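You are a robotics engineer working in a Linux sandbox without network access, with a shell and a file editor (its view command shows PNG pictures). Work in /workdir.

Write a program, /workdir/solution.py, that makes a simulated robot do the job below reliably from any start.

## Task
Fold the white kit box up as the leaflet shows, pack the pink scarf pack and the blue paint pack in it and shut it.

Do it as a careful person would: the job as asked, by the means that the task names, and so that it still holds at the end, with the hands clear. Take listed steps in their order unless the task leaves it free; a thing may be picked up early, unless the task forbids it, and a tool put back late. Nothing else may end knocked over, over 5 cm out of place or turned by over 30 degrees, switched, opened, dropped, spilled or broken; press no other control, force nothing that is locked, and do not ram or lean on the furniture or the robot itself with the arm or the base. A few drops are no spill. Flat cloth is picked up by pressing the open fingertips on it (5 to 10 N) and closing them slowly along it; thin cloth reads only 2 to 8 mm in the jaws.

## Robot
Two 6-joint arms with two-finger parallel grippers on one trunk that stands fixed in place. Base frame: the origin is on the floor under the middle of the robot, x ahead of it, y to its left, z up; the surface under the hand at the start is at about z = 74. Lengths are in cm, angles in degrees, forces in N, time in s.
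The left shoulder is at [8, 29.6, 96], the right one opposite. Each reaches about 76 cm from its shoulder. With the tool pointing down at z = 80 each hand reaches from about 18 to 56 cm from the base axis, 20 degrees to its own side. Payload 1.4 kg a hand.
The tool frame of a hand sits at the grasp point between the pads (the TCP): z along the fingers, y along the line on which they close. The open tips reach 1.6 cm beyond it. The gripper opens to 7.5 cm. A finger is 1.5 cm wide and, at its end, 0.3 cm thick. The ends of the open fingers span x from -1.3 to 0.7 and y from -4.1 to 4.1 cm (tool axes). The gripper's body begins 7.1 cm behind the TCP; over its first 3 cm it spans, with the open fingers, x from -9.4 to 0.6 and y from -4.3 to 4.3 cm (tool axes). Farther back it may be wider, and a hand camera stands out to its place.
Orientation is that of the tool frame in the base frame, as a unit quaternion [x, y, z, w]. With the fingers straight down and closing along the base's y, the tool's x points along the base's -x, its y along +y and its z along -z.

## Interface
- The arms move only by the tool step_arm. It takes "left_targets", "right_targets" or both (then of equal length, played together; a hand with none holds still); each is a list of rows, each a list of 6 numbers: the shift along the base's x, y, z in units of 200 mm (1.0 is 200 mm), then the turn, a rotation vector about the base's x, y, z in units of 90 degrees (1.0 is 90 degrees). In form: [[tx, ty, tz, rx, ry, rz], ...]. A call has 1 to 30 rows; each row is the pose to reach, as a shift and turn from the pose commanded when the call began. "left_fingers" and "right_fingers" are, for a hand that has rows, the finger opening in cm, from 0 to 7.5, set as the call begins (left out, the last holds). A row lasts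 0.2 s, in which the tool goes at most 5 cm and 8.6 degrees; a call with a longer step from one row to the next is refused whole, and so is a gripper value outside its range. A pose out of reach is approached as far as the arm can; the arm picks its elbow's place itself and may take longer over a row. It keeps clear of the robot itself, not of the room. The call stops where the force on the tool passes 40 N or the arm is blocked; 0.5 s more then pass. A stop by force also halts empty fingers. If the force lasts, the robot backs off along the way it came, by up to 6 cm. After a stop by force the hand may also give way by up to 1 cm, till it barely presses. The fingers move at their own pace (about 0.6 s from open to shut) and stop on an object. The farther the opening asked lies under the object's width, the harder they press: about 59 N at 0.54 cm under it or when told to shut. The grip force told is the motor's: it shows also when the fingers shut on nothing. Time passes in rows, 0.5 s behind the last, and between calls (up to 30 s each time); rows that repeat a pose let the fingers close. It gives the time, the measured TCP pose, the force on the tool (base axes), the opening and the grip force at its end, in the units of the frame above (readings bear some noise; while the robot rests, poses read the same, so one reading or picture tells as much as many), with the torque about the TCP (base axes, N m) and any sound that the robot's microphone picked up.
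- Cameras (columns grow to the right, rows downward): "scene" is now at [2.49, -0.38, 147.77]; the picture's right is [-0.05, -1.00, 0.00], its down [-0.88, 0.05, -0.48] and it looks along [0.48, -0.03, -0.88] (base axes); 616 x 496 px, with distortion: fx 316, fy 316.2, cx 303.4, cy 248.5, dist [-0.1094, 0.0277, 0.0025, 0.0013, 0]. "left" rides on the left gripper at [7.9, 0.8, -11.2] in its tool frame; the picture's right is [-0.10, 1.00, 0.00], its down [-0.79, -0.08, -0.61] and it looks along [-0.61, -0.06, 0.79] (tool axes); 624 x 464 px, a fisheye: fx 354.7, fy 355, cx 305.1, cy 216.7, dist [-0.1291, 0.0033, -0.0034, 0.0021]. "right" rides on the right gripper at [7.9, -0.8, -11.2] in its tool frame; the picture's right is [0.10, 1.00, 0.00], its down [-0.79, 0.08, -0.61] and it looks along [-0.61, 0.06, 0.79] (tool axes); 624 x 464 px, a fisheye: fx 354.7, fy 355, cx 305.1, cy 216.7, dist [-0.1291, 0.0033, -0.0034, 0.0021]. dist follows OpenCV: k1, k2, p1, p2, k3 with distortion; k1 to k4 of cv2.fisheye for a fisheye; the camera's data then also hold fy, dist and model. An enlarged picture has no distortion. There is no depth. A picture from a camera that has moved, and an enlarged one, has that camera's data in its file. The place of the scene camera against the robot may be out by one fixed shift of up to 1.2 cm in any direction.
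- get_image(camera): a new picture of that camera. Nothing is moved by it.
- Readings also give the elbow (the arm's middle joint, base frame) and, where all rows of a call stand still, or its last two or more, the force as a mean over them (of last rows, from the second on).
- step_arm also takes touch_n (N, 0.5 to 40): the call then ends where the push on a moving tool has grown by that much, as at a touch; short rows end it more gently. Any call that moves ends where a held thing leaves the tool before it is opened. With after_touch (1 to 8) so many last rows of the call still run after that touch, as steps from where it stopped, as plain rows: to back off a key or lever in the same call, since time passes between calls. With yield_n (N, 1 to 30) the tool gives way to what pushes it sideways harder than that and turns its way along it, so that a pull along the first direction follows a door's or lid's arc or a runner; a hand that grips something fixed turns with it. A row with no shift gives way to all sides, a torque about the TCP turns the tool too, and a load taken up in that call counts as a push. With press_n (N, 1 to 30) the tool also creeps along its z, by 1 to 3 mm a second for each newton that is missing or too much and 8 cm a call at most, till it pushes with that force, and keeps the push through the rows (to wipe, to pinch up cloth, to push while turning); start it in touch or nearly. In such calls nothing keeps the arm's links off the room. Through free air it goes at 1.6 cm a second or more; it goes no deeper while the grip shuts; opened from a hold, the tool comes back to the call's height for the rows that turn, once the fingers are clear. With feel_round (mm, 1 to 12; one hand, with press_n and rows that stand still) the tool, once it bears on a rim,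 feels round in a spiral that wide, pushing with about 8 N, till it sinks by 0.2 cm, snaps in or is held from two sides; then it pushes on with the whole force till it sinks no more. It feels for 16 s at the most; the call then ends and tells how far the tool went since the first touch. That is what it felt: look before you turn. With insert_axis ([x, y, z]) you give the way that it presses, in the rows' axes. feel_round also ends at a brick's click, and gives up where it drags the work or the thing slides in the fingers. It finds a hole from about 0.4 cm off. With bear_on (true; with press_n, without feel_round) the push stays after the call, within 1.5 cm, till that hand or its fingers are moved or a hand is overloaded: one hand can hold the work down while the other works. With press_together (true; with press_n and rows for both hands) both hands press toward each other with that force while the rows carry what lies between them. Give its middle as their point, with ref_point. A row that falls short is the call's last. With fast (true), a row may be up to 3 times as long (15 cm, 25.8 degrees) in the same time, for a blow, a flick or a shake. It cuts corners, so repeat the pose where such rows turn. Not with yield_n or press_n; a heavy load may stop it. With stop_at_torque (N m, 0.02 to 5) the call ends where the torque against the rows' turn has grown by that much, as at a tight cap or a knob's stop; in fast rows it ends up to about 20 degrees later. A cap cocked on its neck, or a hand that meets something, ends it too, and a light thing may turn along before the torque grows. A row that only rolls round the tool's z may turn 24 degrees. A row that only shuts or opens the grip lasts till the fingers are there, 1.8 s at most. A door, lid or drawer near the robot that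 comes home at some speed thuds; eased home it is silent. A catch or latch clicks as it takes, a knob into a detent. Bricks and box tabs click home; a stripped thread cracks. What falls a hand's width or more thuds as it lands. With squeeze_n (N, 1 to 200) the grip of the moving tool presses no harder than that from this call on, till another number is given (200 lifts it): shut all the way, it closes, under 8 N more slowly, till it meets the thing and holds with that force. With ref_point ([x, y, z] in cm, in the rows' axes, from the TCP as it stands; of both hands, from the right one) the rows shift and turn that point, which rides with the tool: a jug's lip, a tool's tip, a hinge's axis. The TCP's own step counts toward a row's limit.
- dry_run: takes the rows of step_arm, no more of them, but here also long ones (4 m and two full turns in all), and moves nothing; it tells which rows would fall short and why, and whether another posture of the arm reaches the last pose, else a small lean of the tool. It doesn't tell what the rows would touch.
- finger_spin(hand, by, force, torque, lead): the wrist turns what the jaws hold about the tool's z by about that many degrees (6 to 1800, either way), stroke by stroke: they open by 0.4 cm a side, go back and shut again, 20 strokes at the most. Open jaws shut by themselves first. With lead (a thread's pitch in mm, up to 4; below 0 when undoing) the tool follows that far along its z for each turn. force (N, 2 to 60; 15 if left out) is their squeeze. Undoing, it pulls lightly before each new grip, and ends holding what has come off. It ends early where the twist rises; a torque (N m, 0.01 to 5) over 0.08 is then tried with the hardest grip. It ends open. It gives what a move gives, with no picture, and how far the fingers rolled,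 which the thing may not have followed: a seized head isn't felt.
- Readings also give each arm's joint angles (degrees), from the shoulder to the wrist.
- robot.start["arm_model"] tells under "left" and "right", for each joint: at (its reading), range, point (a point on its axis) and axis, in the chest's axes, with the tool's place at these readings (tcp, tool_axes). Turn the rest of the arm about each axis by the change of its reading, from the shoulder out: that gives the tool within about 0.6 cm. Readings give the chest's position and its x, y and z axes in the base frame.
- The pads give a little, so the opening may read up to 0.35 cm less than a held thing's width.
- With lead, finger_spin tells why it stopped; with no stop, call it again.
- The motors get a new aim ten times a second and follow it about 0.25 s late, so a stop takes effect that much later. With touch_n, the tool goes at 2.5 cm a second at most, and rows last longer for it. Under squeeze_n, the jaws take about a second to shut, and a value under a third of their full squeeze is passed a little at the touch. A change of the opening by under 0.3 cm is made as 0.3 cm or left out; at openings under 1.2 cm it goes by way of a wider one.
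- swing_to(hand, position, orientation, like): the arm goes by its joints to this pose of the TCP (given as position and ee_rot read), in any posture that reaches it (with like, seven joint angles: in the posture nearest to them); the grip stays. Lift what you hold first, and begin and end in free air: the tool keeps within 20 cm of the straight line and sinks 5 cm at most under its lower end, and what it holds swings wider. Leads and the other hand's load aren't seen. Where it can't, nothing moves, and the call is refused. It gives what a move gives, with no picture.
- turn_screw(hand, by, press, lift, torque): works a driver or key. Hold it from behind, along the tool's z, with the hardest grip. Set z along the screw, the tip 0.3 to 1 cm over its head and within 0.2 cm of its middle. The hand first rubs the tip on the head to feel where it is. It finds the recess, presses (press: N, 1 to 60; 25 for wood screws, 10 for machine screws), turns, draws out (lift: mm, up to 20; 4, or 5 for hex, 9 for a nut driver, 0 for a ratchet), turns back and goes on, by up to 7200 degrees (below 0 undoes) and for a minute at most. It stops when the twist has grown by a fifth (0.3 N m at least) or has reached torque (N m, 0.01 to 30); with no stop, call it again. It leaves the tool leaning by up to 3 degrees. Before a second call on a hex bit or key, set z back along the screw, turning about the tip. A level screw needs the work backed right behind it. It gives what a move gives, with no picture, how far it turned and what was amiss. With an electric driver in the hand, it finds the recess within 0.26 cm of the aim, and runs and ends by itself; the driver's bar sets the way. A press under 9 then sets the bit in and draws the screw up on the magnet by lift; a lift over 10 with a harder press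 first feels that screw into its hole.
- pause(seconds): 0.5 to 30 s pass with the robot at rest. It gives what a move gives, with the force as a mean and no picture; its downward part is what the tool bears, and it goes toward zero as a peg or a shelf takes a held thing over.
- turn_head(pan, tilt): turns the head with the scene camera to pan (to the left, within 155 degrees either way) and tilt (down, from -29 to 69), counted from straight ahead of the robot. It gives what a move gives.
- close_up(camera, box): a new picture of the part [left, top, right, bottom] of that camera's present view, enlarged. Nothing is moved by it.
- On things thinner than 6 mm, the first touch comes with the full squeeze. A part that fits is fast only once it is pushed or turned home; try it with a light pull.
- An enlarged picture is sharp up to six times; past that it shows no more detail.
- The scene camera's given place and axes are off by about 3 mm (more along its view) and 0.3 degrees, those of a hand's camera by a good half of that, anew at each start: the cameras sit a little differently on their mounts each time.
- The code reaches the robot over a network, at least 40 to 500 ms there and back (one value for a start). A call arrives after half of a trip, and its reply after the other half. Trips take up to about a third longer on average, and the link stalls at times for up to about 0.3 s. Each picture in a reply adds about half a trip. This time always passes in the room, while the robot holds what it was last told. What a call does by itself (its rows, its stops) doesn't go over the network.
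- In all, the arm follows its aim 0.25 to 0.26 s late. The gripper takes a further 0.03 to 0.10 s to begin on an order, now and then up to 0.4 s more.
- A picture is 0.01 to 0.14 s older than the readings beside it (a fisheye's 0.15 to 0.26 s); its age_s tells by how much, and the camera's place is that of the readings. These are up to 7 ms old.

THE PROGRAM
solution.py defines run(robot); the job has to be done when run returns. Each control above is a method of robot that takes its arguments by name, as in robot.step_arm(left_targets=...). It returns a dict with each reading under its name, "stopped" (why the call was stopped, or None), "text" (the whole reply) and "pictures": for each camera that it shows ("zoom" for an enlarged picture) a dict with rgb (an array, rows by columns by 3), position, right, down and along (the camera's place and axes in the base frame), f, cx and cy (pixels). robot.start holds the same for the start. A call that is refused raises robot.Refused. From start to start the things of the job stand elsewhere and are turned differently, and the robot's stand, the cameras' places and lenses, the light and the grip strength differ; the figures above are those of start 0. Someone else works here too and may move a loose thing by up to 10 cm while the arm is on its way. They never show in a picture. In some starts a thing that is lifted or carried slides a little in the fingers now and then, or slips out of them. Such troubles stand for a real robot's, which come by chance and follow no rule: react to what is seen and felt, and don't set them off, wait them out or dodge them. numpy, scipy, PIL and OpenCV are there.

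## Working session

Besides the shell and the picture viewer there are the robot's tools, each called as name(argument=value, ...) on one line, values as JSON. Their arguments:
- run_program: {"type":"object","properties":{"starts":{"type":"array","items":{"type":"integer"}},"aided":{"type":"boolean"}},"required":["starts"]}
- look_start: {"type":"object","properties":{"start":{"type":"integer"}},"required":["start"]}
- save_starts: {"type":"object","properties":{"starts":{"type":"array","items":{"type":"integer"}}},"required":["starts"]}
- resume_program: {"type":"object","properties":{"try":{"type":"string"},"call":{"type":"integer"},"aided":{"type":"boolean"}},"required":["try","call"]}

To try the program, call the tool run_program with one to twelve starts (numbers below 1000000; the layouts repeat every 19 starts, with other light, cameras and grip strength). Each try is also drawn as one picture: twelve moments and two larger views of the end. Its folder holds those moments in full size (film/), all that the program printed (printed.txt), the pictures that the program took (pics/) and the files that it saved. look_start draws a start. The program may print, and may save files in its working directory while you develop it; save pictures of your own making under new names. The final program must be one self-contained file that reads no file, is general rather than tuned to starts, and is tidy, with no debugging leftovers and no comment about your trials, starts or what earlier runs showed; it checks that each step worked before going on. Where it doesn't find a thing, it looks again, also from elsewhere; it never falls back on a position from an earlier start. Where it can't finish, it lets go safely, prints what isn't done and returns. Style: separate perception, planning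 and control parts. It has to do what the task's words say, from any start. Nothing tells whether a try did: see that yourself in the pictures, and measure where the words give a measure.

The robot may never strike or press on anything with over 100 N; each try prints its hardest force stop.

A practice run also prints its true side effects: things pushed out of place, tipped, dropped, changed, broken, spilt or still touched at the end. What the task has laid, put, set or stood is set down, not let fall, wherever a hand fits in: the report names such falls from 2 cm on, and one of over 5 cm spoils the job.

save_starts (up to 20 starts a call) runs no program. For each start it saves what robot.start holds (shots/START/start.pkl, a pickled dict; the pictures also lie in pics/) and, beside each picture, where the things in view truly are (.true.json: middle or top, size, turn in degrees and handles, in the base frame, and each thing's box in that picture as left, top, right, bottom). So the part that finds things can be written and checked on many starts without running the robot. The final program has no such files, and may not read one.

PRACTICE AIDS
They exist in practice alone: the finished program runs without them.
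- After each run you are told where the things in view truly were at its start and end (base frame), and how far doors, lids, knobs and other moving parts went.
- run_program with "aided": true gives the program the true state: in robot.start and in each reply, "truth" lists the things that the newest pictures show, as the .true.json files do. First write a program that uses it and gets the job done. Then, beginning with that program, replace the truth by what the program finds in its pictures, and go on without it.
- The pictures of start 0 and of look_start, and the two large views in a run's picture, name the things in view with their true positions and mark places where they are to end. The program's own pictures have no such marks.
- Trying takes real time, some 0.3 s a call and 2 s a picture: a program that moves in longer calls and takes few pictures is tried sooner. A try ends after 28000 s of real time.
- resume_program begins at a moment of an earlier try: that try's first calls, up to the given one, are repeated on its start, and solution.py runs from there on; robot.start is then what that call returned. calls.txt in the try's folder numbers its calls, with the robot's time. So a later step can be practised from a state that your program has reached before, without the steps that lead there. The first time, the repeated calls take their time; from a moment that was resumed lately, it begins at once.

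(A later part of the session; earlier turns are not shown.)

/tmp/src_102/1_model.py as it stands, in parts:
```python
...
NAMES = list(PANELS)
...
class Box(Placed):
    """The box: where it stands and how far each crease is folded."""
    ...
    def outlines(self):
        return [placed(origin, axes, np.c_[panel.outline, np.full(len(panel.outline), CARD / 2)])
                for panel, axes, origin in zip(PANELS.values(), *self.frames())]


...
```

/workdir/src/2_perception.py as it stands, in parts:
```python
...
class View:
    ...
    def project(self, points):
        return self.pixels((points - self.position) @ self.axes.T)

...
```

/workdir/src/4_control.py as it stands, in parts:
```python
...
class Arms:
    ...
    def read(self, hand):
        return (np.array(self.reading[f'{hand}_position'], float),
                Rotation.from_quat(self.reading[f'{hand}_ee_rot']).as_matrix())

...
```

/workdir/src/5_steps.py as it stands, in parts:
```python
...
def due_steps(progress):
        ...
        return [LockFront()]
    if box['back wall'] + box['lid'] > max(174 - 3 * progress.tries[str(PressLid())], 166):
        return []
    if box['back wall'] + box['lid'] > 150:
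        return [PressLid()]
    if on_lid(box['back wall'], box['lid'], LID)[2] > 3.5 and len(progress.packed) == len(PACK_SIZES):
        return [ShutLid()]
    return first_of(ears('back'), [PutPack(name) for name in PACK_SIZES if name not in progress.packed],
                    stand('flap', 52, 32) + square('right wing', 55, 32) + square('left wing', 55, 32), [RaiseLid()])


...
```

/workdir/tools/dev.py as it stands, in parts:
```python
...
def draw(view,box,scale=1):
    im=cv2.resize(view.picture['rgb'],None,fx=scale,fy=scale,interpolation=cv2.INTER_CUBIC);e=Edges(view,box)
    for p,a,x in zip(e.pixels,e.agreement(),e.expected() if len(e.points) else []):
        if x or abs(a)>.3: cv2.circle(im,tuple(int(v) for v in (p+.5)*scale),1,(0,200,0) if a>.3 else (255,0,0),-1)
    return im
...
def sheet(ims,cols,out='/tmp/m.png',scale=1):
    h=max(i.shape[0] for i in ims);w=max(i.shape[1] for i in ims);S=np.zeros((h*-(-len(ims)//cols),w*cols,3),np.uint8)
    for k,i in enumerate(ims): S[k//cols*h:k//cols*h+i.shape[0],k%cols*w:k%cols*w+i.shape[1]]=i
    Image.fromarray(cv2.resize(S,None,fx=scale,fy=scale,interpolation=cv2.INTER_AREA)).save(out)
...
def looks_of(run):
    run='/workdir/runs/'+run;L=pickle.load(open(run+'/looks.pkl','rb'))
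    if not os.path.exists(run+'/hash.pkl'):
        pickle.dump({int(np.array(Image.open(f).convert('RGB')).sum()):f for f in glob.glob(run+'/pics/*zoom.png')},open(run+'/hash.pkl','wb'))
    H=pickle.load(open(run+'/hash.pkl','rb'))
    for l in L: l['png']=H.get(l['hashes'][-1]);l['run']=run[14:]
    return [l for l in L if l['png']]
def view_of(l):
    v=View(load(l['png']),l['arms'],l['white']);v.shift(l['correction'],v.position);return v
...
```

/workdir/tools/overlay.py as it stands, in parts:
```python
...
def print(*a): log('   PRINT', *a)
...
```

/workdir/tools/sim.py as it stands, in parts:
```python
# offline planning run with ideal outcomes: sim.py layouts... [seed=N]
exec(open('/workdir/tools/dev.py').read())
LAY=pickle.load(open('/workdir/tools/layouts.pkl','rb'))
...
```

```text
truly, parts that move: white kit box left side turns from 90 (shut) to 0 (open) degrees: -0 at the start, -0 to 145.7 on the way, 89.7 at the end; white kit box right front ear turns from 90 (shut) to 0 (open) degrees: -0 at the start, -24.9 to 149 on the way, 89.6 at the end; white kit box left back ear turns from 90 (shut) to 0 (open) degrees: 0 at the start, -26.3 to 148.8 on the way, 89.5 at the end; white kit box left front ear turns from 90 (shut) to 0 (open) degrees: -0 at the start, -26.3 to 150 on the way, 89.6 at the end; white kit box back wall turns from 90 (shut) to 0 (open) degrees: -0 at the start, -2.7 to 90.5 on the way, 87.7 at the end; white kit box right side turns from 90 (shut) to 0 (open) degrees: -0 at the start, -0 to 145.2 on the way, 89.7 at the end; white kit box front wall turns from 90 (shut) to 0 (open) degrees: -0 at the start, -9.9 to 90.6 on the way, 89.5 at the end; white kit box wall top turns from 90 (shut) to 0 (open) degrees: -0 at the start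, -0.3 to 98.4 on the way, 82.9 at the end
 IW=90/96 BW=98/88 L=79/95 F=108/85 RBE=86/90 LBE=86/90
   PRINT The box is folded, packed and shut.

start 219: the program ran to its end; ended at 1489 s after 787 calls; force stops 0; side effects: none; picture: runs/114_start219/film.png
truly, at the start (base frame, cm): white kit box middle [31.9, -9.0, 74.1], turned 132.0 degrees; pink scarf pack middle [59.5, -1.1, 75.0], turned -75.0 degrees; white kit box inside top [31.8, -9.1, 74.3], turned 132.0 degrees; blue paint pack middle [67.4, 8.6, 74.9], turned 153.0 degrees; white kit box left side middle [39.4, -17.3, 74.1], turned to 0.0 degrees (shut 90.0, open 0.0); white kit box right front ear middle [32.4, 6.5, 74.1], turned to -0.0 degrees (shut 90.0, open 0.0); white kit box left back ear middle [31.5, -24.5, 74.1], turned to 0.0 degrees (shut 90.0, open 0.0); white kit box back wall middle [23.9, -16.2, 74.1], turned to -0.0 degrees (shut 90.0, open 0.0); white kit box left front ear middle [47.4, -10.1, 74.1], turned to -0.0 degrees (shut 90.0, open 0.0); white kit box front wall middle [39.9, -1.8, 74.1], turned to -0.0 degrees (shut 90.0, open 0.0); white kit box right side middle [24.4, -0.7, 74.1], turned to -0.0 degrees (shut 90.0, open 0.0); white kit box wall top middle [42.0, 0.1, 74.1], turned to -0.0 degrees (shut 90.0, open 0.0); white kit box inner wall middle [44.1, 2.0, 74.1], turned to -0.0 degrees (shut 90.0, open 0.0); white kit box left lid wing middle [22.9, -30.8, 74.1], turned to 0.0 degrees (shut 90.0, open 0.0); white kit box lid middle [16.4, -23.0, 74.1], turned to 0.0 degrees (shut 90.0, open 0.0); white kit box right back ear middle [16.5, -7.8, 74.1], turned to 0.0 degrees (shut 90.0, open 0.0)
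truly, at the end (base frame, cm): white kit box middle [40.0, -0.7, 74.1], turned 162.0 degrees; pink scarf pack middle [36.4, -0.3, 75.3], turned -106.0 degrees; white kit box inside top [39.9, -0.9, 74.3], turned 162.0 degrees; blue paint pack middle [43.3, -2.7, 75.2], turned 72.0 degrees; kit box leaflet middle [50.6, -39.6, 87.3], turned -141.0 degrees; white kit box right front ear middle [36.9, 8.5, 76.7], turned to 89.6 degrees (shut 90.0, open 0.0); white kit box back wall middle [37.4, -8.6, 76.7], turned to 87.6 degrees (shut 90.0, open 0.0); white kit box wall top middle [42.4, 6.8, 79.3], turned to 87.8 degrees (shut 90.0, open 0.0); white kit box left back ear middle [43.1, -10.0, 76.7], turned to 89.5 degrees (shut 90.0, open 0.0); white kit box right back ear middle [32.0, -6.4, 76.7], turned to 89.5 degrees (shut 90.0, open 0.0); white kit box front wall middle [42.5, 7.1, 76.7], turned to 89.4 degrees (shut 90.0, open 0.0); white kit box inner wall middle [42.2, 6.4, 76.8], turned to 91.4 degrees (shut 90.0, open 0.0); white kit box lid flap middle [42.1, 6.0, 76.5], turned to 85.1 degrees (shut 90.0, open 0.0); white kit box right side middle [31.7, 1.9, 76.7], turned to 89.7 degrees (shut 90.0, open 0.0); white kit box right lid wing middle [32.0, 1.3, 77.0], turned to 89.9 degrees (shut 90.0, open 0.0); white kit box lid middle [39.7, -1.4, 78.9], turned to 94.7 degrees (shut 90.0, open 0.0)
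truly, parts that move: white kit box left side turns from 90 (shut) to 0 (open) degrees: 0 at the start, 0 to 142 on the way, 89.7 at the end; white kit box right front ear turns from 90 (shut) to 0 (open) degrees: -0 at the start, -27 to 149.2 on the way, 89.6 at the end; white kit box left back ear turns from 90 (shut) to 0 (open) degrees: 0 at the start, -16.2 to 148.8 on the way, 89.5 at the end; white kit box back wall turns from 90 (shut) to 0 (open) degrees: -0 at the start, -1.1 to 90.5 on the way, 87.6 at the end; white kit box left front ear turns from 90 (shut) to 0 (open) degrees: -0 at the start, -16.2 to 148.5 on the way, 89.6 at the end; white kit box front wall turns from 90 (shut) to 0 (open) degrees: -0 at the start, -9.7 to 90.6 on the way, 89.4 at the end; white kit box right side turns from 90 (shut) to 0 (open) degrees: -0 at the start, -0 to 145.9 on the way, 89.7 at the end; white kit box wall top turns from 90 (shut) to 0 (open) degrees: -0 at the start, -0.3 to 98.4 on the way, 87.8 at the end
3) err (-0.2 0.7 0.3) WT=71/88 BW=87/88 L=91/95 F=88/85
   PRINT The box is folded, packed and shut.

start 220: the program ran to its end; ended at 1499 s after 785 calls; force stops 1, the hardest at 40 N; side effects: none; picture: runs/114_start220/film.png
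truly, at the start (base frame, cm): white kit box middle [34.6, -14.5, 74.1], turned 130.0 degrees; pink scarf pack middle [57.3, 13.0, 75.0], turned 72.0 degrees; white kit box inside top [34.4, -14.7, 74.3], turned 130.0 degrees; blue paint pack middle [62.9, -2.5, 74.9], turned -33.0 degrees; white kit box back wall middle [26.3, -21.4, 74.1], turned to -0.0 degrees (shut 90.0, open 0.0); white kit box right back ear middle [19.2, -12.8, 74.1], turned to 0.0 degrees (shut 90.0, open 0.0); white kit box right side middle [27.4, -5.9, 74.1], turned to 0.0 degrees (shut 90.0, open 0.0); white kit box left back ear middle [33.5, -30.0, 74.1], turned to 0.0 degrees (shut 90.0, open 0.0); white kit box lid middle [18.5, -27.9, 74.1], turned to 0.0 degrees (shut 90.0, open 0.0); white kit box left side middle [41.7, -23.2, 74.1], turned to 0.0 degrees (shut 90.0, open 0.0); white kit box right lid wing middle [11.7, -20.3, 74.1], turned to 0.0 degrees (shut 90.0, open 0.0); kit box leaflet middle [45.9, -38.6, 87.3], turned -142.0 degrees; white kit box front wall middle [42.8, -7.7, 74.1], turned to -0.0 degrees (shut 90.0, open 0.0); white kit box left lid wing middle [24.7, -35.9, 74.1], turned to 0.0 degrees (shut 90.0, open 0.0); white kit box right front ear middle [35.7, 0.9, 74.1], turned to -0.0 degrees (shut 90.0, open 0.0); white kit box wall top middle [45.0, -5.8, 74.1], turned to -0.0 degrees (shut 90.0, open 0.0)
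truly, at the end (base frame, cm): white kit box middle [40.6, 0.0, 74.1], turned 159.0 degrees; pink scarf pack middle [36.9, 0.5, 75.3], turned -110.0 degrees; white kit box inside top [40.5, -0.2, 74.3], turned 159.0 degrees; blue paint pack middle [44.4, -1.8, 75.2], turned -110.0 degrees; kit box leaflet middle [47.0, -39.6, 87.3], turned -140.0 degrees; white kit box right front ear middle [38.0, 9.3, 76.7], turned to 89.6 degrees (shut 90.0, open 0.0); white kit box back wall middle [37.7, -7.8, 76.7], turned to 87.6 degrees (shut 90.0, open 0.0); white kit box left back ear middle [43.3, -9.4, 76.7], turned to 89.5 degrees (shut 90.0, open 0.0); white kit box right back ear middle [32.4, -5.3, 76.7], turned to 89.4 degrees (shut 90.0, open 0.0); white kit box wall top middle [43.4, 7.3, 79.2], turned to 90.8 degrees (shut 90.0, open 0.0); white kit box front wall middle [43.5, 7.6, 76.7], turned to 89.4 degrees (shut 90.0, open 0.0); white kit box inner wall middle [43.2, 7.0, 76.7], turned to 88.4 degrees (shut 90.0, open 0.0); white kit box lid flap middle [43.1, 6.5, 76.9], turned to 86.3 degrees (shut 90.0, open 0.0); white kit box right side middle [32.5, 3.0, 76.7], turned to 89.7 degrees (shut 90.0, open 0.0); white kit box right lid wing middle [32.9, 2.4, 77.1], turned to 92.7 degrees (shut 90.0, open 0.0); white kit box lid middle [40.4, -0.7, 79.1], turned to 93.4 degrees (shut 90.0, open 0.0)
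truly, parts that move: white kit box back wall turns from 90 (shut) to 0 (open) degrees: -0 at the start, -6 to 90.5 on the way, 87.6 at the end; white kit box right back ear turns from 90 (shut) to 0 (open) degrees: 0 at the start, -23.2 to 147.7 on the way, 89.4 at the end; white kit box right side turns from 90 (shut) to 0 (open) degrees: 0 at the start, 0 to 144.6 on the way, 89.7 at the end; white kit box left back ear turns from 90 (shut) to 0 (open) degrees: 0 at the start, -23 to 149.4 on the way, 89.5 at the end; white kit box lid turns from 90 (shut) to 0 (open) degrees: 0 at the start, -1 to 94.7 on the way, 93.4 at the end; white kit box left side turns from 90 (shut) to 0 (open) degrees: 0 at the start, 0 to 144.5 on the way, 89.1 at the end; white kit box right lid wing turns from 90 (shut) to 0 (open) degrees: 0 at the start, -1.3 to 156.5 on the way, 92.7 at the end; white kit box front wall turns from 90 (shut) to 0 (open) degrees: -0 at the start, -2.9 to 90.6 on the way, 89.4 at the end
.4 -0.3 0.7) WT=90/91 IW=90/88 BW=86/88 L=92/93 F=58/86
   PRINT The box is folded, packed and shut.

start 221: the program ran to its end; ended at 1435 s after 792 calls; force stops 0; side effects: none; picture: runs/114_start221/film.png
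truly, at the start (base frame, cm): white kit box middle [34.9, -14.7, 74.1], turned 145.0 degrees; pink scarf pack middle [44.5, 11.6, 75.0], turned -174.0 degrees; white kit box inside top [34.8, -14.8, 74.3], turned 145.0 degrees; blue paint pack middle [68.9, 2.8, 74.9], turned -53.0 degrees; white kit box left side middle [44.1, -21.1, 74.1], turned to 0.0 degrees (shut 90.0, open 0.0); white kit box back wall middle [28.7, -23.4, 74.1], turned to -0.0 degrees (shut 90.0, open 0.0); white kit box left back ear middle [37.9, -29.8, 74.1], turned to 0.0 degrees (shut 90.0, open 0.0); white kit box front wall middle [41.1, -5.9, 74.1], turned to -0.0 degrees (shut 90.0, open 0.0); white kit box right side middle [25.8, -8.2, 74.1], turned to 0.0 degrees (shut 90.0, open 0.0); white kit box left front ear middle [50.3, -12.3, 74.1], turned to -0.0 degrees (shut 90.0, open 0.0); white kit box wall top middle [42.8, -3.5, 74.1], turned to -0.0 degrees (shut 90.0, open 0.0); white kit box right back ear middle [19.6, -16.9, 74.1], turned to 0.0 degrees (shut 90.0, open 0.0); white kit box right front ear middle [32.0, 0.6, 74.1], turned to -0.0 degrees (shut 90.0, open 0.0); white kit box inner wall middle [44.4, -1.2, 74.1], turned to -0.0 degrees (shut 90.0, open 0.0); white kit box lid middle [22.8, -31.7, 74.1], turned to 0.0 degrees (shut 90.0, open 0.0); kit box leaflet middle [58.4, -31.4, 87.3], turned -129.0 degrees
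truly, at the end (base frame, cm): white kit box middle [46.9, -5.4, 74.1], turned 153.0 degrees; white kit box inside top [46.8, -5.6, 74.3], turned 153.0 degrees; blue paint pack middle [45.7, -8.5, 75.2], turned 153.0 degrees; kit box leaflet middle [58.9, -31.7, 87.3], turned -129.0 degrees; white kit box back wall middle [43.2, -12.8, 76.7], turned to 87.6 degrees (shut 90.0, open 0.0); white kit box right back ear middle [38.2, -9.8, 76.7], turned to 89.5 degrees (shut 90.0, open 0.0); white kit box left back ear middle [48.5, -15.0, 76.7], turned to 89.5 degrees (shut 90.0, open 0.0); white kit box lid middle [46.6, -6.1, 79.0], turned to 94.2 degrees (shut 90.0, open 0.0); white kit box right lid wing middle [39.4, -2.2, 77.0], turned to 90.9 degrees (shut 90.0, open 0.0); white kit box left lid wing middle [54.0, -9.5, 77.0], turned to 91.8 degrees (shut 90.0, open 0.0); white kit box right side middle [39.2, -1.5, 76.7], turned to 90.3 degrees (shut 90.0, open 0.0); white kit box left side middle [54.6, -9.3, 76.7], turned to 90.5 degrees (shut 90.0, open 0.0)
truly, parts that move: white kit box left side turns from 90 (shut) to 0 (open) degrees: 0 at the start, 0 to 143.8 on the way, 90.5 at the end; white kit box back wall turns from 90 (shut) to 0 (open) degrees: -0 at the start, -6.4 to 90.5 on the way, 87.6 at the end; white kit box left back ear turns from 90 (shut) to 0 (open) degrees: 0 at the start, -21.1 to 147.5 on the way, 89.5 at the end; white kit box front wall turns from 90 (shut) to 0 (open) degrees: -0 at the start, -10.7 to 90.6 on the way, 89.5 at the end; white kit box right side turns from 90 (shut) to 0 (open) degrees: 0 at the start, 0 to 146.7 on the way, 90.3 at the end; white kit box left front ear turns from 90 (shut) to 0 (open)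 degrees: -0 at the start, -21.1 to 149.6 on the way, 89.6 at the end; white kit box wall top turns from 90 (shut) to 0 (open) degrees: -0 at the start, -0.3 to 98.4 on the way, 85.7 at the end; white kit box right back ear turns from 90 (shut) to 0 (open) degrees: 0 at the start, -27.9 to 149.3 on the way, 89.5 at the end
) err (-0.8 0.5 0.3) BW=99/88 L=78/94 F=76/86 LBE=86/90
   PRINT The box is folded, packed and shut.

start 222: the program ran to its end; ended at 1431 s after 704 calls; force stops 0; side effects: none; picture: runs/114_start222/film.png
truly, at the start (base frame, cm): white kit box middle [43.2, -8.0, 74.1], turned 135.0 degrees; pink scarf pack middle [57.3, 15.2, 75.0], turned 109.0 degrees; white kit box inside top [43.1, -8.1, 74.3], turned 135.0 degrees; blue paint pack middle [69.4, 18.1, 74.9], turned 127.0 degrees; white kit box back wall middle [35.6, -15.6, 74.1], turned to -0.0 degrees (shut 90.0, open 0.0); white kit box right back ear middle [27.7, -7.7, 74.1], turned to 0.0 degrees (shut 90.0, open 0.0); white kit box lid middle [28.5, -22.9, 74.1], turned to 0.0 degrees (shut 90.0, open 0.0); white kit box right lid wing middle [21.0, -16.0, 74.1], turned to 0.0 degrees (shut 90.0, open 0.0); white kit box right side middle [35.2, -0.1, 74.1], turned to 0.0 degrees (shut 90.0, open 0.0); white kit box left back ear middle [43.7, -23.5, 74.1], turned to 0.0 degrees (shut 90.0, open 0.0); white kit box left lid wing middle [35.5, -30.3, 74.1], turned to 0.0 degrees (shut 90.0, open 0.0); white kit box lid flap middle [21.6, -29.8, 74.1], turned to 0.0 degrees (shut 90.0, open 0.0); white kit box left side middle [51.2, -15.9, 74.1], turned to 0.0 degrees (shut 90.0, open 0.0); white kit box front wall middle [50.7, -0.4, 74.1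], turned to -0.0 degrees (shut 90.0, open 0.0); white kit box right front ear middle [42.8, 7.5, 74.1], turned to -0.0 degrees (shut 90.0, open 0.0); white kit box wall top middle [52.8, 1.7, 74.1], turned to -0.0 degrees (shut 90.0, open 0.0)
truly, at the end (base frame, cm): white kit box middle [30.5, -14.9, 74.1], turned 175.0 degrees; pink scarf pack middle [27.2, -14.0, 75.3], turned 85.0 degrees; white kit box inside top [30.5, -15.0, 74.3], turned 175.0 degrees; blue paint pack middle [34.9, -14.6, 75.2], turned -95.0 degrees; white kit box back wall middle [29.8, -23.1, 76.7], turned to 87.6 degrees (shut 90.0, open 0.0); white kit box right back ear middle [24.0, -22.2, 76.7], turned to 89.5 degrees (shut 90.0, open 0.0); white kit box left back ear middle [35.5, -23.2, 76.6], turned to 89.5 degrees (shut 90.0, open 0.0); white kit box lid middle [30.4, -15.6, 79.0], turned to 94.5 degrees (shut 90.0, open 0.0); white kit box right lid wing middle [22.2, -14.6, 77.0], turned to 88.3 degrees (shut 90.0, open 0.0); white kit box left lid wing middle [38.7, -16.0, 77.0], turned to 88.1 degrees (shut 90.0, open 0.0); white kit box right side middle [21.8, -14.1, 76.7], turned to 89.7 degrees (shut 90.0, open 0.0); white kit box left side middle [39.0, -15.6, 76.7], turned to 91.0 degrees (shut 90.0, open 0.0); white kit box wall top middle [31.1, -7.0, 79.3], turned to 85.0 degrees (shut 90.0, open 0.0); white kit box lid flap middle [31.1, -7.9, 76.6], turned to 85.3 degrees (shut 90.0, open 0.0); white kit box inner wall middle [31.1, -7.4, 76.8], turned to 94.2 degrees (shut 90.0, open 0.0); white kit box front wall middle [31.2, -6.7, 76.7], turned to 89.5 degrees (shut 90.0, open 0.0)
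truly, parts that move: white kit box back wall turns from 90 (shut) to 0 (open) degrees: -0 at the start, -6.8 to 90.5 on the way, 87.6 at the end; white kit box right back ear turns from 90 (shut) to 0 (open) degrees: 0 at the start, -21.3 to 147.9 on the way, 89.5 at the end; white kit box lid turns from 90 (shut) to 0 (open) degrees: 0 at the start, -1 to 94.8 on the way, 94.5 at the end; white kit box right lid wing turns from 90 (shut) to 0 (open) degrees: 0 at the start, 0 to 148.8 on the way, 88.3 at the end; white kit box right side turns from 90 (shut) to 0 (open) degrees: 0 at the start, 0 to 143.8 on the way, 89.7 at the end; white kit box left back ear turns from 90 (shut) to 0 (open) degrees: 0 at the start, -20.8 to 149.6 on the way, 89.5 at the end; white kit box left lid wing turns from 90 (shut) to 0 (open) degrees: 0 at the start, 0 to 148.3 on the way, 88.1 at the end; white kit box lid flap turns from 90 (shut) to 0 (open) degrees: 0 at the start, 0 to 121 on the way, 85.3 at the end
15.6 85.1) err (-0.2 -0.7 0.1) BW=88/88 L=90/94 F=74/85
   PRINT The box is folded, packed and shut.

start 223: the program ran to its end; ended at 1635 s after 731 calls; force stops 0; side effects: none; picture: runs/114_start223/film.png
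truly, at the start (base frame, cm): white kit box middle [33.3, -6.2, 74.1], turned 134.0 degrees; pink scarf pack middle [64.7, 3.0, 75.0], turned -89.0 degrees; white kit box inside top [33.1, -6.3, 74.3], turned 134.0 degrees; blue paint pack middle [49.1, 15.5, 74.9], turned -66.0 degrees; white kit box left back ear middle [33.4, -21.6, 74.1], turned to 0.0 degrees (shut 90.0, open 0.0); white kit box left side middle [41.1, -14.2, 74.1], turned to 0.0 degrees (shut 90.0, open 0.0); white kit box back wall middle [25.6, -13.6, 74.1], turned to -0.0 degrees (shut 90.0, open 0.0); white kit box left lid wing middle [25.1, -28.3, 74.1], turned to 0.0 degrees (shut 90.0, open 0.0); white kit box left front ear middle [48.8, -6.7, 74.1], turned to -0.0 degrees (shut 90.0, open 0.0); white kit box lid middle [18.2, -20.7, 74.1], turned to 0.0 degrees (shut 90.0, open 0.0); white kit box front wall middle [41.0, 1.3, 74.1], turned to -0.0 degrees (shut 90.0, open 0.0); kit box leaflet middle [52.7, -37.1, 87.3], turned -143.0 degrees; white kit box right back ear middle [17.8, -5.6, 74.1], turned to 0.0 degrees (shut 90.0, open 0.0); white kit box wall top middle [43.0, 3.3, 74.1], turned to -0.0 degrees (shut 90.0, open 0.0); white kit box right side middle [25.5, 1.9, 74.1], turned to -0.0 degrees (shut 90.0, open 0.0); white kit box inner wall middle [45.1, 5.3, 74.1], turned to -0.0 degrees (shut 90.0, open 0.0)
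truly, at the end (base frame, cm): white kit box middle [42.4, 3.1, 74.1], turned 147.0 degrees; pink scarf pack middle [39.4, 4.1, 75.3], turned 58.0 degrees; white kit box inside top [42.3, 3.0, 74.3], turned 147.0 degrees; blue paint pack middle [45.9, 0.2, 75.2], turned -121.0 degrees; kit box leaflet middle [52.7, -37.1, 87.3], turned -143.0 degrees; white kit box right front ear middle [41.9, 12.8, 76.7], turned to 89.6 degrees (shut 90.0, open 0.0); white kit box right side middle [35.2, 7.9, 76.7], turned to 89.7 degrees (shut 90.0, open 0.0); white kit box right lid wing middle [35.3, 7.2, 77.0], turned to 91.0 degrees (shut 90.0, open 0.0); white kit box wall top middle [46.7, 9.7, 79.3], turned to 90.2 degrees (shut 90.0, open 0.0); white kit box front wall middle [46.9, 9.9, 76.7], turned to 89.4 degrees (shut 90.0, open 0.0); white kit box inner wall middle [46.5, 9.3, 76.7], turned to 89.0 degrees (shut 90.0, open 0.0); white kit box lid flap middle [46.3, 9.0, 76.6], turned to 85.3 degrees (shut 90.0, open 0.0); white kit box left back ear middle [42.9, -6.6, 76.7], turned to 89.5 degrees (shut 90.0, open 0.0); white kit box back wall middle [37.9, -3.8, 76.7], turned to 87.7 degrees (shut 90.0, open 0.0); white kit box lid middle [42.0, 2.5, 79.0], turned to 94.4 degrees (shut 90.0, open 0.0); white kit box right back ear middle [33.2, -0.3, 76.7], turned to 89.5 degrees (shut 90.0, open 0.0)
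truly, parts that move: white kit box left back ear turns from 90 (shut) to 0 (open) degrees: 0 at the start, -23.2 to 147.8 on the way, 89.5 at the end; white kit box left side turns from 90 (shut) to 0 (open) degrees: 0 at the start, 0 to 144.5 on the way, 89.7 at the end; white kit box back wall turns from 90 (shut) to 0 (open) degrees: -0 at the start, -6.8 to 90.5 on the way, 87.7 at the end; white kit box left lid wing turns from 90 (shut) to 0 (open) degrees: 0 at the start, 0 to 153.2 on the way, 90.5 at the end; white kit box left front ear turns from 90 (shut) to 0 (open) degrees: -0 at the start, -23.2 to 149.5 on the way, 89.6 at the end; white kit box lid turns from 90 (shut) to 0 (open) degrees: 0 at the start, -1.2 to 94.4 on the way, 94.4 at the end; white kit box front wall turns from 90 (shut) to 0 (open) degrees: -0 at the start, -9.3 to 90.6 on the way, 89.4 at the end; white kit box right back ear turns from 90 (shut) to 0 (open) degrees: 0 at the start, -24.3 to 149.6 on the way, 89.5 at the end
3) WT=71/90 IW=96/89 BW=97/88 L=80/94 F=74/85 RBE=86/90
   PRINT The box is folded, packed and shut.

start 224: the program ran to its end; ended at 1626 s after 791 calls; force stops 0; side effects: none; picture: runs/114_start224/film.png
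truly, at the start (base frame, cm): white kit box middle [33.1, -10.5, 74.1], turned 149.0 degrees; pink scarf pack middle [52.5, 17.9, 75.0], turned -120.0 degrees; white kit box inside top [33.0, -10.7, 74.3], turned 149.0 degrees; blue paint pack middle [62.3, 0.6, 74.9], turned 29.0 degrees; white kit box back wall middle [27.6, -19.7, 74.1], turned to -0.0 degrees (shut 90.0, open 0.0); white kit box right side middle [23.5, -4.8, 74.1], turned to 0.0 degrees (shut 90.0, open 0.0); white kit box right back ear middle [18.0, -13.9, 74.1], turned to 0.0 degrees (shut 90.0, open 0.0); white kit box front wall middle [38.7, -1.3, 74.1], turned to -0.0 degrees (shut 90.0, open 0.0); white kit box left side middle [42.8, -16.3, 74.1], turned to 0.0 degrees (shut 90.0, open 0.0); white kit box left back ear middle [37.2, -25.4, 74.1], turned to 0.0 degrees (shut 90.0, open 0.0); white kit box wall top middle [40.1, 1.1, 74.1], turned to -0.0 degrees (shut 90.0, open 0.0); white kit box right front ear middle [29.1, 4.5, 74.1], turned to -0.0 degrees (shut 90.0, open 0.0); white kit box left front ear middle [48.3, -7.1, 74.1], turned to -0.0 degrees (shut 90.0, open 0.0); white kit box inner wall middle [41.6, 3.6, 74.1], turned to -0.0 degrees (shut 90.0, open 0.0); white kit box lid middle [22.4, -28.5, 74.1], turned to 0.0 degrees (shut 90.0, open 0.0); white kit box right lid wing middle [13.5, -23.5, 74.1], turned to 0.0 degrees (shut 90.0, open 0.0)
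truly, at the end (base frame, cm): white kit box middle [42.0, -4.5, 74.1], turned 158.0 degrees; pink scarf pack middle [38.7, -3.8, 75.3], turned 69.0 degrees; white kit box inside top [42.0, -4.6, 74.3], turned 158.0 degrees; blue paint pack middle [45.3, -6.5, 75.2], turned -112.0 degrees; kit box leaflet middle [58.8, -29.3, 87.3], turned -128.0 degrees; white kit box back wall middle [38.9, -12.1, 76.7], turned to 87.8 degrees (shut 90.0, open 0.0); white kit box right back ear middle [33.7, -9.6, 76.7], turned to 89.5 degrees (shut 90.0, open 0.0); white kit box lid middle [41.8, -5.1, 78.9], turned to 94.6 degrees (shut 90.0, open 0.0); white kit box right front ear middle [39.7, 4.9, 76.7], turned to 89.6 degrees (shut 90.0, open 0.0); white kit box left lid wing middle [49.4, -8.0, 76.9], turned to 90.9 degrees (shut 90.0, open 0.0); white kit box right lid wing middle [34.3, -1.8, 76.9], turned to 91.8 degrees (shut 90.0, open 0.0); white kit box wall top middle [45.0, 2.8, 79.3], turned to 89.9 degrees (shut 90.0, open 0.0); white kit box left side middle [50.0, -7.7, 76.7], turned to 89.7 degrees (shut 90.0, open 0.0); white kit box right side middle [34.0, -1.2, 76.7], turned to 90.2 degrees (shut 90.0, open 0.0); white kit box front wall middle [45.1, 3.1, 76.7], turned to 89.4 degrees (shut 90.0, open 0.0); white kit box inner wall middle [44.8, 2.4, 76.7], turned to 89.3 degrees (shut 90.0, open 0.0)
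truly, parts that move: white kit box back wall turns from 90 (shut) to 0 (open) degrees: -0 at the start, -2.3 to 90.5 on the way, 87.8 at the end; white kit box right side turns from 90 (shut) to 0 (open) degrees: 0 at the start, 0 to 146.8 on the way, 90.2 at the end; white kit box right back ear turns from 90 (shut) to 0 (open) degrees: 0 at the start, -27.9 to 148 on the way, 89.5 at the end; white kit box front wall turns from 90 (shut) to 0 (open) degrees: -0 at the start, -5.4 to 90.6 on the way, 89.4 at the end; white kit box left side turns from 90 (shut) to 0 (open) degrees: 0 at the start, 0 to 144.5 on the way, 89.7 at the end; white kit box left back ear turns from 90 (shut) to 0 (open) degrees: 0 at the start, -23.1 to 149.1 on the way, 89.5 at the end; white kit box wall top turns from 90 (shut) to 0 (open) degrees: -0 at the start, -0.3 to 98.4 on the way, 89.9 at the end; white kit box right front ear turns from 90 (shut) to 0 (open) degrees: -0 at the start, -27.9 to 149.2 on the way, 89.6 at the end
.2 0.3 -0.5) WT=90/90 IW=90/89 BW=86/88 L=91/95 F=88/85
   PRINT The box is folded, packed and shut.

start 225: the program ran to its end; ended at 1322 s after 733 calls; force stops 0; side effects: none; picture: runs/114_start225/film.png
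truly, at the start (base frame, cm): white kit box middle [40.0, -0.3, 74.1], turned 141.0 degrees; pink scarf pack middle [65.1, -1.8, 75.0], turned 87.0 degrees; white kit box inside top [39.9, -0.4, 74.3], turned 141.0 degrees; blue paint pack middle [65.9, 16.3, 74.9], turned -165.0 degrees; white kit box right front ear middle [38.0, 15.1, 74.1], turned to -0.0 degrees (shut 90.0, open 0.0); white kit box right side middle [31.2, 6.7, 74.1], turned to 0.0 degrees (shut 90.0, open 0.0); white kit box wall top middle [48.5, 10.3, 74.1], turned to -0.0 degrees (shut 90.0, open 0.0); white kit box front wall middle [46.7, 8.1, 74.1], turned to -0.0 degrees (shut 90.0, open 0.0); white kit box inner wall middle [50.3, 12.5, 74.1], turned to -0.0 degrees (shut 90.0, open 0.0); white kit box right back ear middle [24.6, -1.6, 74.1], turned to 0.0 degrees (shut 90.0, open 0.0); kit box leaflet middle [49.1, -30.0, 87.3], turned -132.0 degrees; white kit box lid flap middle [20.8, -24.2, 74.1], turned to 0.0 degrees (shut 90.0, open 0.0); white kit box left lid wing middle [34.6, -23.2, 74.1], turned to 0.0 degrees (shut 90.0, open 0.0); desk fan plug middle [25.3, -79.0, 88.0], turned -135.0 degrees; white kit box back wall middle [33.3, -8.7, 74.1], turned to -0.0 degrees (shut 90.0, open 0.0); white kit box left front ear middle [55.4, 1.1, 74.1], turned to -0.0 degrees (shut 90.0, open 0.0)
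truly, at the end (base frame, cm): white kit box middle [42.4, 8.3, 74.1], turned 163.0 degrees; pink scarf pack middle [38.8, 9.3, 75.3], turned 73.0 degrees; white kit box inside top [42.3, 8.1, 74.3], turned 163.0 degrees; blue paint pack middle [45.9, 6.8, 75.2], turned 73.0 degrees; kit box leaflet middle [50.5, -30.9, 87.3], turned -131.0 degrees; white kit box right front ear middle [39.2, 17.5, 76.7], turned to 89.6 degrees (shut 90.0, open 0.0); white kit box wall top middle [44.7, 15.8, 79.3], turned to 86.8 degrees (shut 90.0, open 0.0); white kit box front wall middle [44.8, 16.1, 76.7], turned to 89.4 degrees (shut 90.0, open 0.0); white kit box inner wall middle [44.6, 15.4, 76.8], turned to 92.4 degrees (shut 90.0, open 0.0); white kit box right side middle [34.1, 10.8, 76.7], turned to 90.4 degrees (shut 90.0, open 0.0); white kit box lid flap middle [44.4, 15.0, 76.7], turned to 85.7 degrees (shut 90.0, open 0.0); white kit box right lid wing middle [34.4, 10.3, 77.1], turned to 89.9 degrees (shut 90.0, open 0.0); white kit box lid middle [42.1, 7.6, 79.0], turned to 94.0 degrees (shut 90.0, open 0.0); white kit box right back ear middle [34.5, 2.5, 76.7], turned to 89.5 degrees (shut 90.0, open 0.0); white kit box back wall middle [39.9, 0.4, 76.7], turned to 87.6 degrees (shut 90.0, open 0.0); white kit box left lid wing middle [50.0, 5.5, 77.1], turned to 92.2 degrees (shut 90.0, open 0.0)
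truly, parts that move: white kit box right front ear turns from 90 (shut) to 0 (open) degrees: -0 at the start, -26.4 to 149.1 on the way, 89.6 at the end; white kit box right side turns from 90 (shut) to 0 (open) degrees: 0 at the start, 0 to 145.7 on the way, 90.4 at the end; white kit box wall top turns from 90 (shut) to 0 (open) degrees: -0 at the start, -0.1 to 98.3 on the way, 86.8 at the end; white kit box front wall turns from 90 (shut) to 0 (open) degrees: -0 at the start, -0.1 to 90.5 on the way, 89.4 at the end; white kit box inner wall turns from 90 (shut) to 0 (open) degrees: -0 at the start, -0 to 110.9 on the way, 92.4 at the end; white kit box right back ear turns from 90 (shut) to 0 (open) degrees: 0 at the start, -26.3 to 149.8 on the way, 89.5 at the end; white kit box lid flap turns from 90 (shut) to 0 (open) degrees: 0 at the start, 0 to 120.8 on the way, 85.7 at the end; white kit box left lid wing turns from 90 (shut) to 0 (open) degrees: 0 at the start, 0 to 156.3 on the way, 92.2 at the end
) BW=98/88 L=79/94 F=98/86 RBE=86/90 LS=92/89 LBE=86/88
   PRINT The box is folded, packed and shut.
```

```bash
cd /workdir; python3 tools/lb.py 114 | cut -c1-900
```

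```text
114_start214 => @(29 -6 63) lLS9 lLS30 [98 LS^ !STOP[105] the held thing left t] cLS slide@(32 -10 47) lRS16 lRS36 RS^ cRS LBE cLBE lwalltop18 RFE cRFE LFE cLFE slide@(36 -10 34) RBE cRBE slide@(30 -12 52) [387 raisefront FW=40/51 WT=53/45 IW=14/3] rollfrontover pressfront packpink    MOVED pink (48 17) (33 -10) (33 -11) drawbluenearer packblue    MOVED blue (51 12) (29 -15) (28 -15) slide@(51 4 33) lflap19 [527 flap^ !STOP[534] the held thing left t] lRW10 lRW32 RW^ cRW slide@(48 6 35) lLW24 LW^ cLW slide@(40 6 72) raiselid [711 shutlid !STOP[727] the held thing left t !! The box is folded, packed and shut. BW=98/88 L=78/95 F=74/85]
114_start217 => @(32 -0 58) lRS10 [86 lRS19 !STOP[94] the force on the tool] lRS35 RS^ cRS lLS17 [166 lLS36 !STOP[174] the held thing left t LS=19/36] LS^ [197 cRS !STOP[208] the held thing left t] [220 cLS !STOP[232] the held thing left t] cLS LBE cLBE lwalltop16 RFE cRFE LFE cLFE slide@(38 0 84) RBE cRBE slide@(38 -4 84) raisefront rollfrontover pressfront packpink    MOVED pink (39 31) (34 -4) (34 -3) [513 packblue !STOP[518] the held thing left t] packblue    MOVED blue (49 24) (42 -4) (42 -4) lflap21 [560 flap^ !STOP[567] the held thing left t] lRW27 [591 RW^ !STOP[598] the held thing left t] cRW lLW9 lLW31 LW^ cLW [694 raiselid L=7/-1] [713 shutlid !STOP[729] the held thing left t !! The box is folded, packed and shut.]
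114_start218 => @(30 -8 36) lLS9 lLS27 LS^ cLS slide@(38 -6 66) lRS22 RS^ cRS RBE cRBE LBE cLBE lwalltop16 RFE cRFE LFE cLFE raisefront rollfrontover pressfront packpink    MOVED pink (54 -4) (34 -5) (34 -5) drawbluenearer packblue    MOVED blue (49 11) (41 -8) (41 -9) lflap26 flap^ [486 lLW15 LW=29/15] [499 LW^ !STOP[506] the held thing left t !! the right fingers read 0.00 cm LW=27/16] [514 LW^ !STOP[521] the held thing left t] cLW slide@(46 -2 56) lRW8 lRW31 RW^ cRW raiselid [647 shutlid !STOP[663] the held thing left t !! The box is folded, packed and shut. BW=98/88 L=79/95 F=108/85]
114_start219 => @(32 -8 42) lLS6 lLS28 [100 LS^ !STOP[107] the held thing left t] cLS slide@(36 -10 54) lRS16 lRS34 RS^ cRS LBE cLBE lwalltop15 RFE cRFE LFE cLFE slide@(42 2 71) RBE cRBE raisefront rollfrontover pressfront packpink    MOVED pink (59 -0) (38 2) (38 2) drawbluenearer packblue    MOVED blue (52 17) (45 -0) (45 -1) lflap12 lflap34 flap^ lRW10 lRW32 RW^ cRW [592 lLW18 LW=29/18] [605 LW^ !STOP[612] the held thing left t !! the right fingers read 0.00 cm LW=27/16] [620 LW^ !STOP[627] the held thing left t !! the right fingers read 0.00 cm LW=25/14] [635 lLW37 LW=28/37] [648 lLW39 LW=27/39] [661 lLW57 LW=2/57] [674 lLW59 LW=0/59] lLW59 cLW slide@(40 0 73) raiselid [755 shutlid !STOP[770] the held thing left t !STOP[774] the held thing left t !! The box is folded, packed and shut.]
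114_start220 => @(34 -15 40) lRS15 [88 lRS34 !STOP[97] the held thing left t] RS^ cRS slide@(36 -2 62) lLS13 [171 lLS34 !STOP[179] the held thing left t] LS^ [202 cLS !STOP[216] the force on the tool] LBE cLBE lwalltop14 RFE cRFE LFE    MOVED leaf (40 -31) (40 -32) (47 -40) cLFE slide@(36 -4 68) RBE cRBE [387 raisefront FW=43/51 IW=12/3] rollfrontover pressfront drawpinknearer packpink    MOVED pink (51 16) (33 -3) (33 -3) drawbluenearer packblue    MOVED blue (47 10) (40 -5) (40 -5) [518 lflap !reach !! out of reach] [529 lflap !reach !! out of reach] slide@(44 0 58) lflap20 [564 flap^ !STOP[571] the held thing left t] lRW18 [595 lRW36 !STOP[603] the held thing left t] RW^ cRW slide@(46 -0 47) lLW8 lLW31 LW^ cLW slide@(40 0 70) raiselid [753 shutlid !STOP[768] the held thing left t !STOP[772] the held thing left t !! The box is folded, packed and shut. F=58/86]
114_start221 => @(34 -14 55) lRS5 lRS26 [101 RS^ !STOP[109] the held thing left t !! the right fingers read 0.00 cm] lRS42 RS^ cRS slide@(38 -10 32) lLS17 lLS34 LS^ cLS RBE cRBE LBE cLBE lwalltop8 RFE cRFE slide@(30 -12 74) LFE [390 cLFE !STOP[395] the arm was blocked (] [403 cLFE !STOP[408] the arm was blocked (] slide@(30 -10 62) cLFE slide@(28 -14 74) raisefront rollfrontover pressfront packpink    MOVED pink (44 12) (29 -11) (30 -12) [532 drawbluenearer !! the blue paint pack has been moved] drawbluenearer packblue    MOVED blue (50 -4) (27 -17) (28 -18) lflap23 flap^ slide@(48 -8 34) [619 lRW30 !STOP[627] the held thing left t] RW^ cRW slide@(50 -4 32) lLW19 [696 LW^ !STOP[703] the held thing left t] cLW slide@(46 -4 61) raiselid [766 shutlid !! The box is folded, packed and shut. BW=99/88 L=78/94 F=76/86]
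114_start222 => @(43 -9 45) lRS18 lRS37 RS^ cRS slide@(38 -4 62) lLS18 [159 LS^ !STOP[166] the held thing left t] cLS RBE cRBE LBE cLBE lwalltop11 RFE cRFE LFE cLFE raisefront rollfrontover pressfront packpink    MOVED pink (57 14) (35 -2) (35 -1) drawbluenearer packblue    MOVED blue (52 17) (42 -5) (42 -4) lflap7 lflap31 flap^ [499 lLW12 LW=27/12] [512 LW^ !! the right fingers read 0.00 cm LW=27/15] [524 LW^ !STOP[531] the held thing left t] cLW slide@(46 -2 44) lRW14 lRW33 RW^ cRW slide@(30 -16 85) raiselid [670 shutlid !STOP[685] the held thing left t !STOP[689] the held thing left t !! The box is folded, packed and shut. F=74/85]
114_start223 => @(33 -6 44) lLS5 lLS lLS29 LS^ cLS slide@(38 -10 33) lRS5 lRS27 RS^ cRS RBE cRBE LBE cLBE lwalltop15 RFE cRFE slide@(30 -8 62) LFE cLFE slide@(32 -6 56) [397 raisefront FW=37/51 IW=19/3] rollfrontover pressfront drawpinknearer packpink    MOVED pink (57 23) (29 -5) (29 -5) packblue    MOVED blue (49 16) (35 -9) (35 -9) slide@(44 -0 62) lflap20 [535 flap^ !STOP[542] the held thing left t] lRW17 lRW35 RW^ cRW slide@(42 2 58) lLW22 LW^ cLW raiselid [697 shutlid !STOP[712] the held thing left t !STOP[716] the held thing left t !! The box is folded, packed and shut. BW=97/88 L=80/94 F=74/85]
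114_start224 => @(33 -10 59) lLS10 lLS32 LS^ cLS slide@(36 -12 59) lRS12 [160 lRS29 !STOP[168] the held thing left t] RS^ cRS LBE cLBE [247 lwalltop14 !STOP[254] the arm was blocked (] RFE cRFE LFE cLFE slide@(36 -6 70) RBE cRBE raisefront [397 rollfrontover !! the tabs have not clicked] pressfront packpink    MOVED pink (52 18) (33 -6) (33 -6) drawbluenearer packblue    MOVED blue (49 8) (40 -8) (40 -8) lflap16 lflap38 flap^ lLW4 slide@(46 -6 34) lRW15 lRW36 RW^ cRW [641 lLW13 LW=21/13] [654 LW^ !STOP[661] the held thing left t !! the right fingers read 0.00 cm] [669 lLW34 LW=21/34] [682 lLW40 !STOP[690] the held thing left t LW=21/40] LW^ cLW slide@(42 -4 68) raiselid [765 shutlid !! The box is folded, packed and shut.]
114_start225 => @(39 -1 51) lRS20 [84 RS^ !STOP[92] the held thing left t] cRS lLS11 slide@(36 2 63) lLS32 LS^ cLS LBE cLBE lwalltop [242 lwalltop15 WT=24/15] [255 RFE WT=24/15] [272 cRFE WT=24/15] [289 LFE WT=24/16]    MOVED leaf (41 -24) (43 -25) (50 -31) [309 cLFE WT=24/16] [326 slide@(38 2 65) WT=24/16] [337 RBE WT=24/16] [355 cRBE WT=25/16] raisefront rollfrontover pressfront drawbluenearer drawpinknearer packpink    MOVED pink (55 12) (34 4) (35 4) packblue    MOVED blue (50 21) (41 0) (42 1) lflap23 flap^ slide@(45 2 48) lRW15 [560 lRW32 !STOP[568] the held thing left t] RW^ cRW slide@(44 6 49) [624 lLW11 LW=19/11] LW^ cLW slide@(42 8 72) raiselid [704 shutlid !STOP[720] the held thing left t !! The box is folded, packed and shut. BW=98/88 L=79/94 F=98/86]
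```

View /workdir/runs/114_start220/film.png

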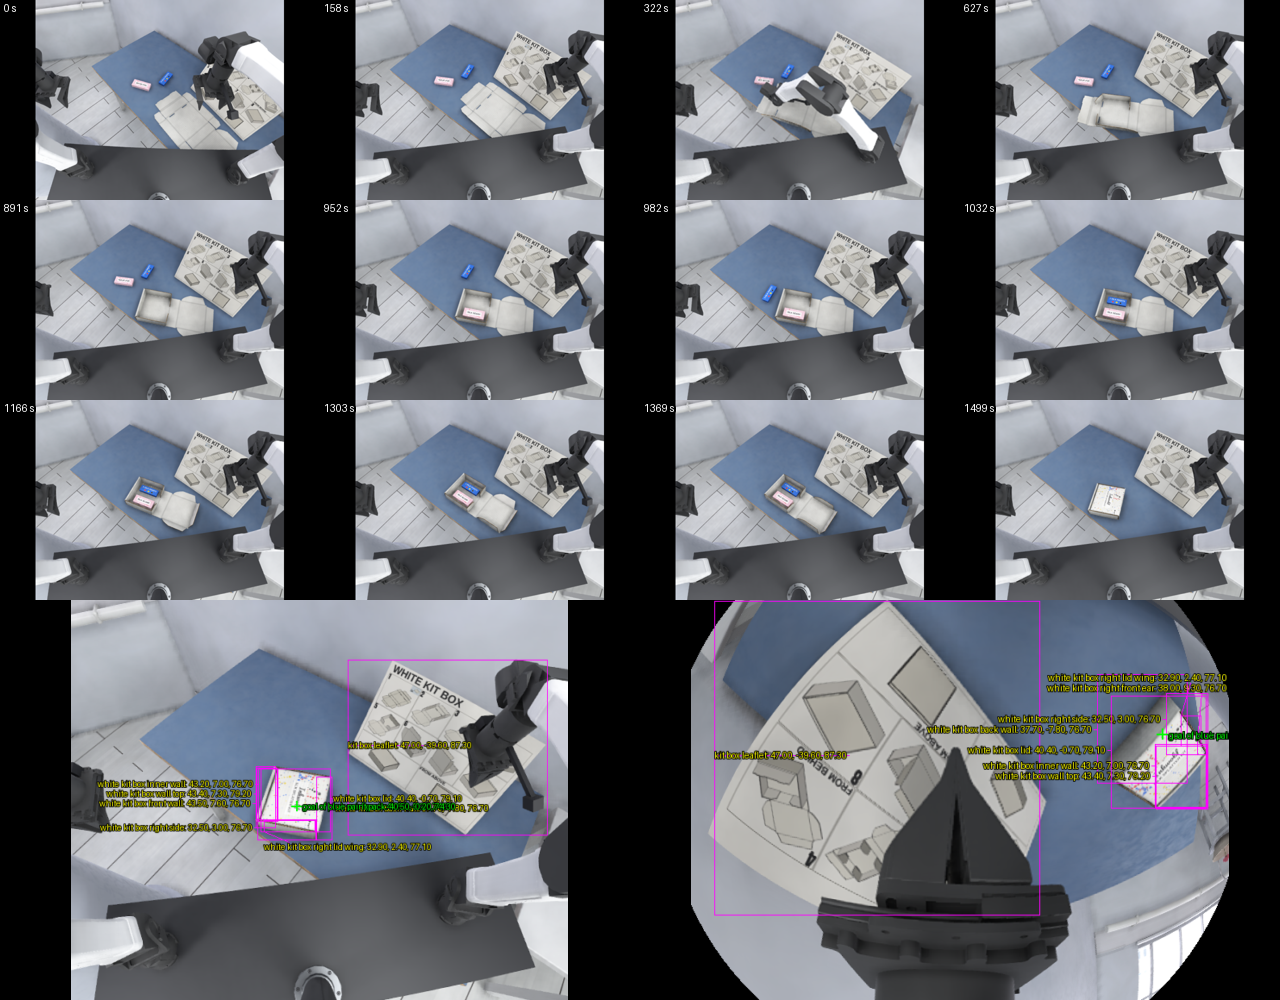

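```bash
cd /workdir; sed -n '/^def front_angles/,/^class TopView/p' src/2_perception.py; cat > /tmp/b.py <<'E'
exec(open('tools/dev.py').read())
ims=[]
for run in ('114_start219','114_start222','114_start224'):
    for l in looks_of(run):
        t=l['true'].get('left wing',{}).get('now')
        if t is not None and abs(t-l['after'][3]['left wing'])>8 and t<70:
            v=view_of(l); b=Box(*l['after']); print(run,l['png'][-12:],round(t),round(b['left wing']))
            P=v.project(b.outlines()[NAMES.index('left wing')]).mean(0).astype(int)
            crop=lambda im: im[max(0,2*P[1]-150):2*P[1]+150,max(0,2*P[0]-150):2*P[0]+150]
            if l['png'][-12:-9] in ('xxx',) or len(ims)<40: ims.append((crop(cv2.resize(v.picture['rgb'],None,fx=2,fy=2,interpolation=cv2.INTER_CUBIC)),crop(draw(v,b,2))))
sel=[0,3,5,7] 
sheet([ims[k][0] for k in sel]+[ims[k][1] for k in sel],4)
E
python3 /tmp/b.py
```

```text
def front_angles(walls, curls):
    """Sets of angles of the front wall's three creases; the upper one takes most of the curl."""
    tops = [(both, min(.9 * both, .2 * both + 38)) for both in curls]
    return [{'front wall': wall, 'wall top': top, 'inner wall': both - top} for wall in walls for both, top in tops]


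def front_states():
    """The ways in which the front wall can come to rest: sprung back, or rolled over and wedged."""
    return sum((front_angles([wall], range(2 * wall - 23, 181, 5)) for wall in (74, 82, 90)),
               front_angles(range(0, 66, 4), range(0, 126, 5)))


def scan_creases(view, box, candidates, margin=0.):
    """The box with the best supported of these sets of angles; those far from its own need more support."""
    panels = sorted({k for name in candidates[0] for k in carried_by(name)})
    boxes = [box] + [box.folded(angles) for angles in candidates]
    scores = np.array([edges.agreement(.12) @ np.where(edges.cut, 1, .3)          # each crease is two panels' rim
                       for edges in (Edges(view, other, panels) for other in boxes)])
    distances = [max(abs(other[name] - box[name]) * (3 if name == 'front wall' else 1) for name in candidates[0])
                 for other in boxes]
    scores -= abs(scores) * np.interp(distances, (25, 40), (0, .3))
    scores[0] += margin
    return boxes[scores.argmax()]


# ------------------------------------------------------------------------- things on the table

class TopView:
114_start219 644_zoom.png 18 29
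114_start219 659_zoom.png 16 27
114_start219 674_zoom.png 14 25
114_start219 687_zoom.png 37 28
114_start219 700_zoom.png 39 27
114_start219 713_zoom.png 57 2
114_start219 726_zoom.png 59 0
114_start222 553_zoom.png 12 27
114_start222 565_zoom.png 15 27
114_start224 694_zoom.png 13 21
114_start224 722_zoom.png 34 21
114_start224 738_zoom.png 40 21
```

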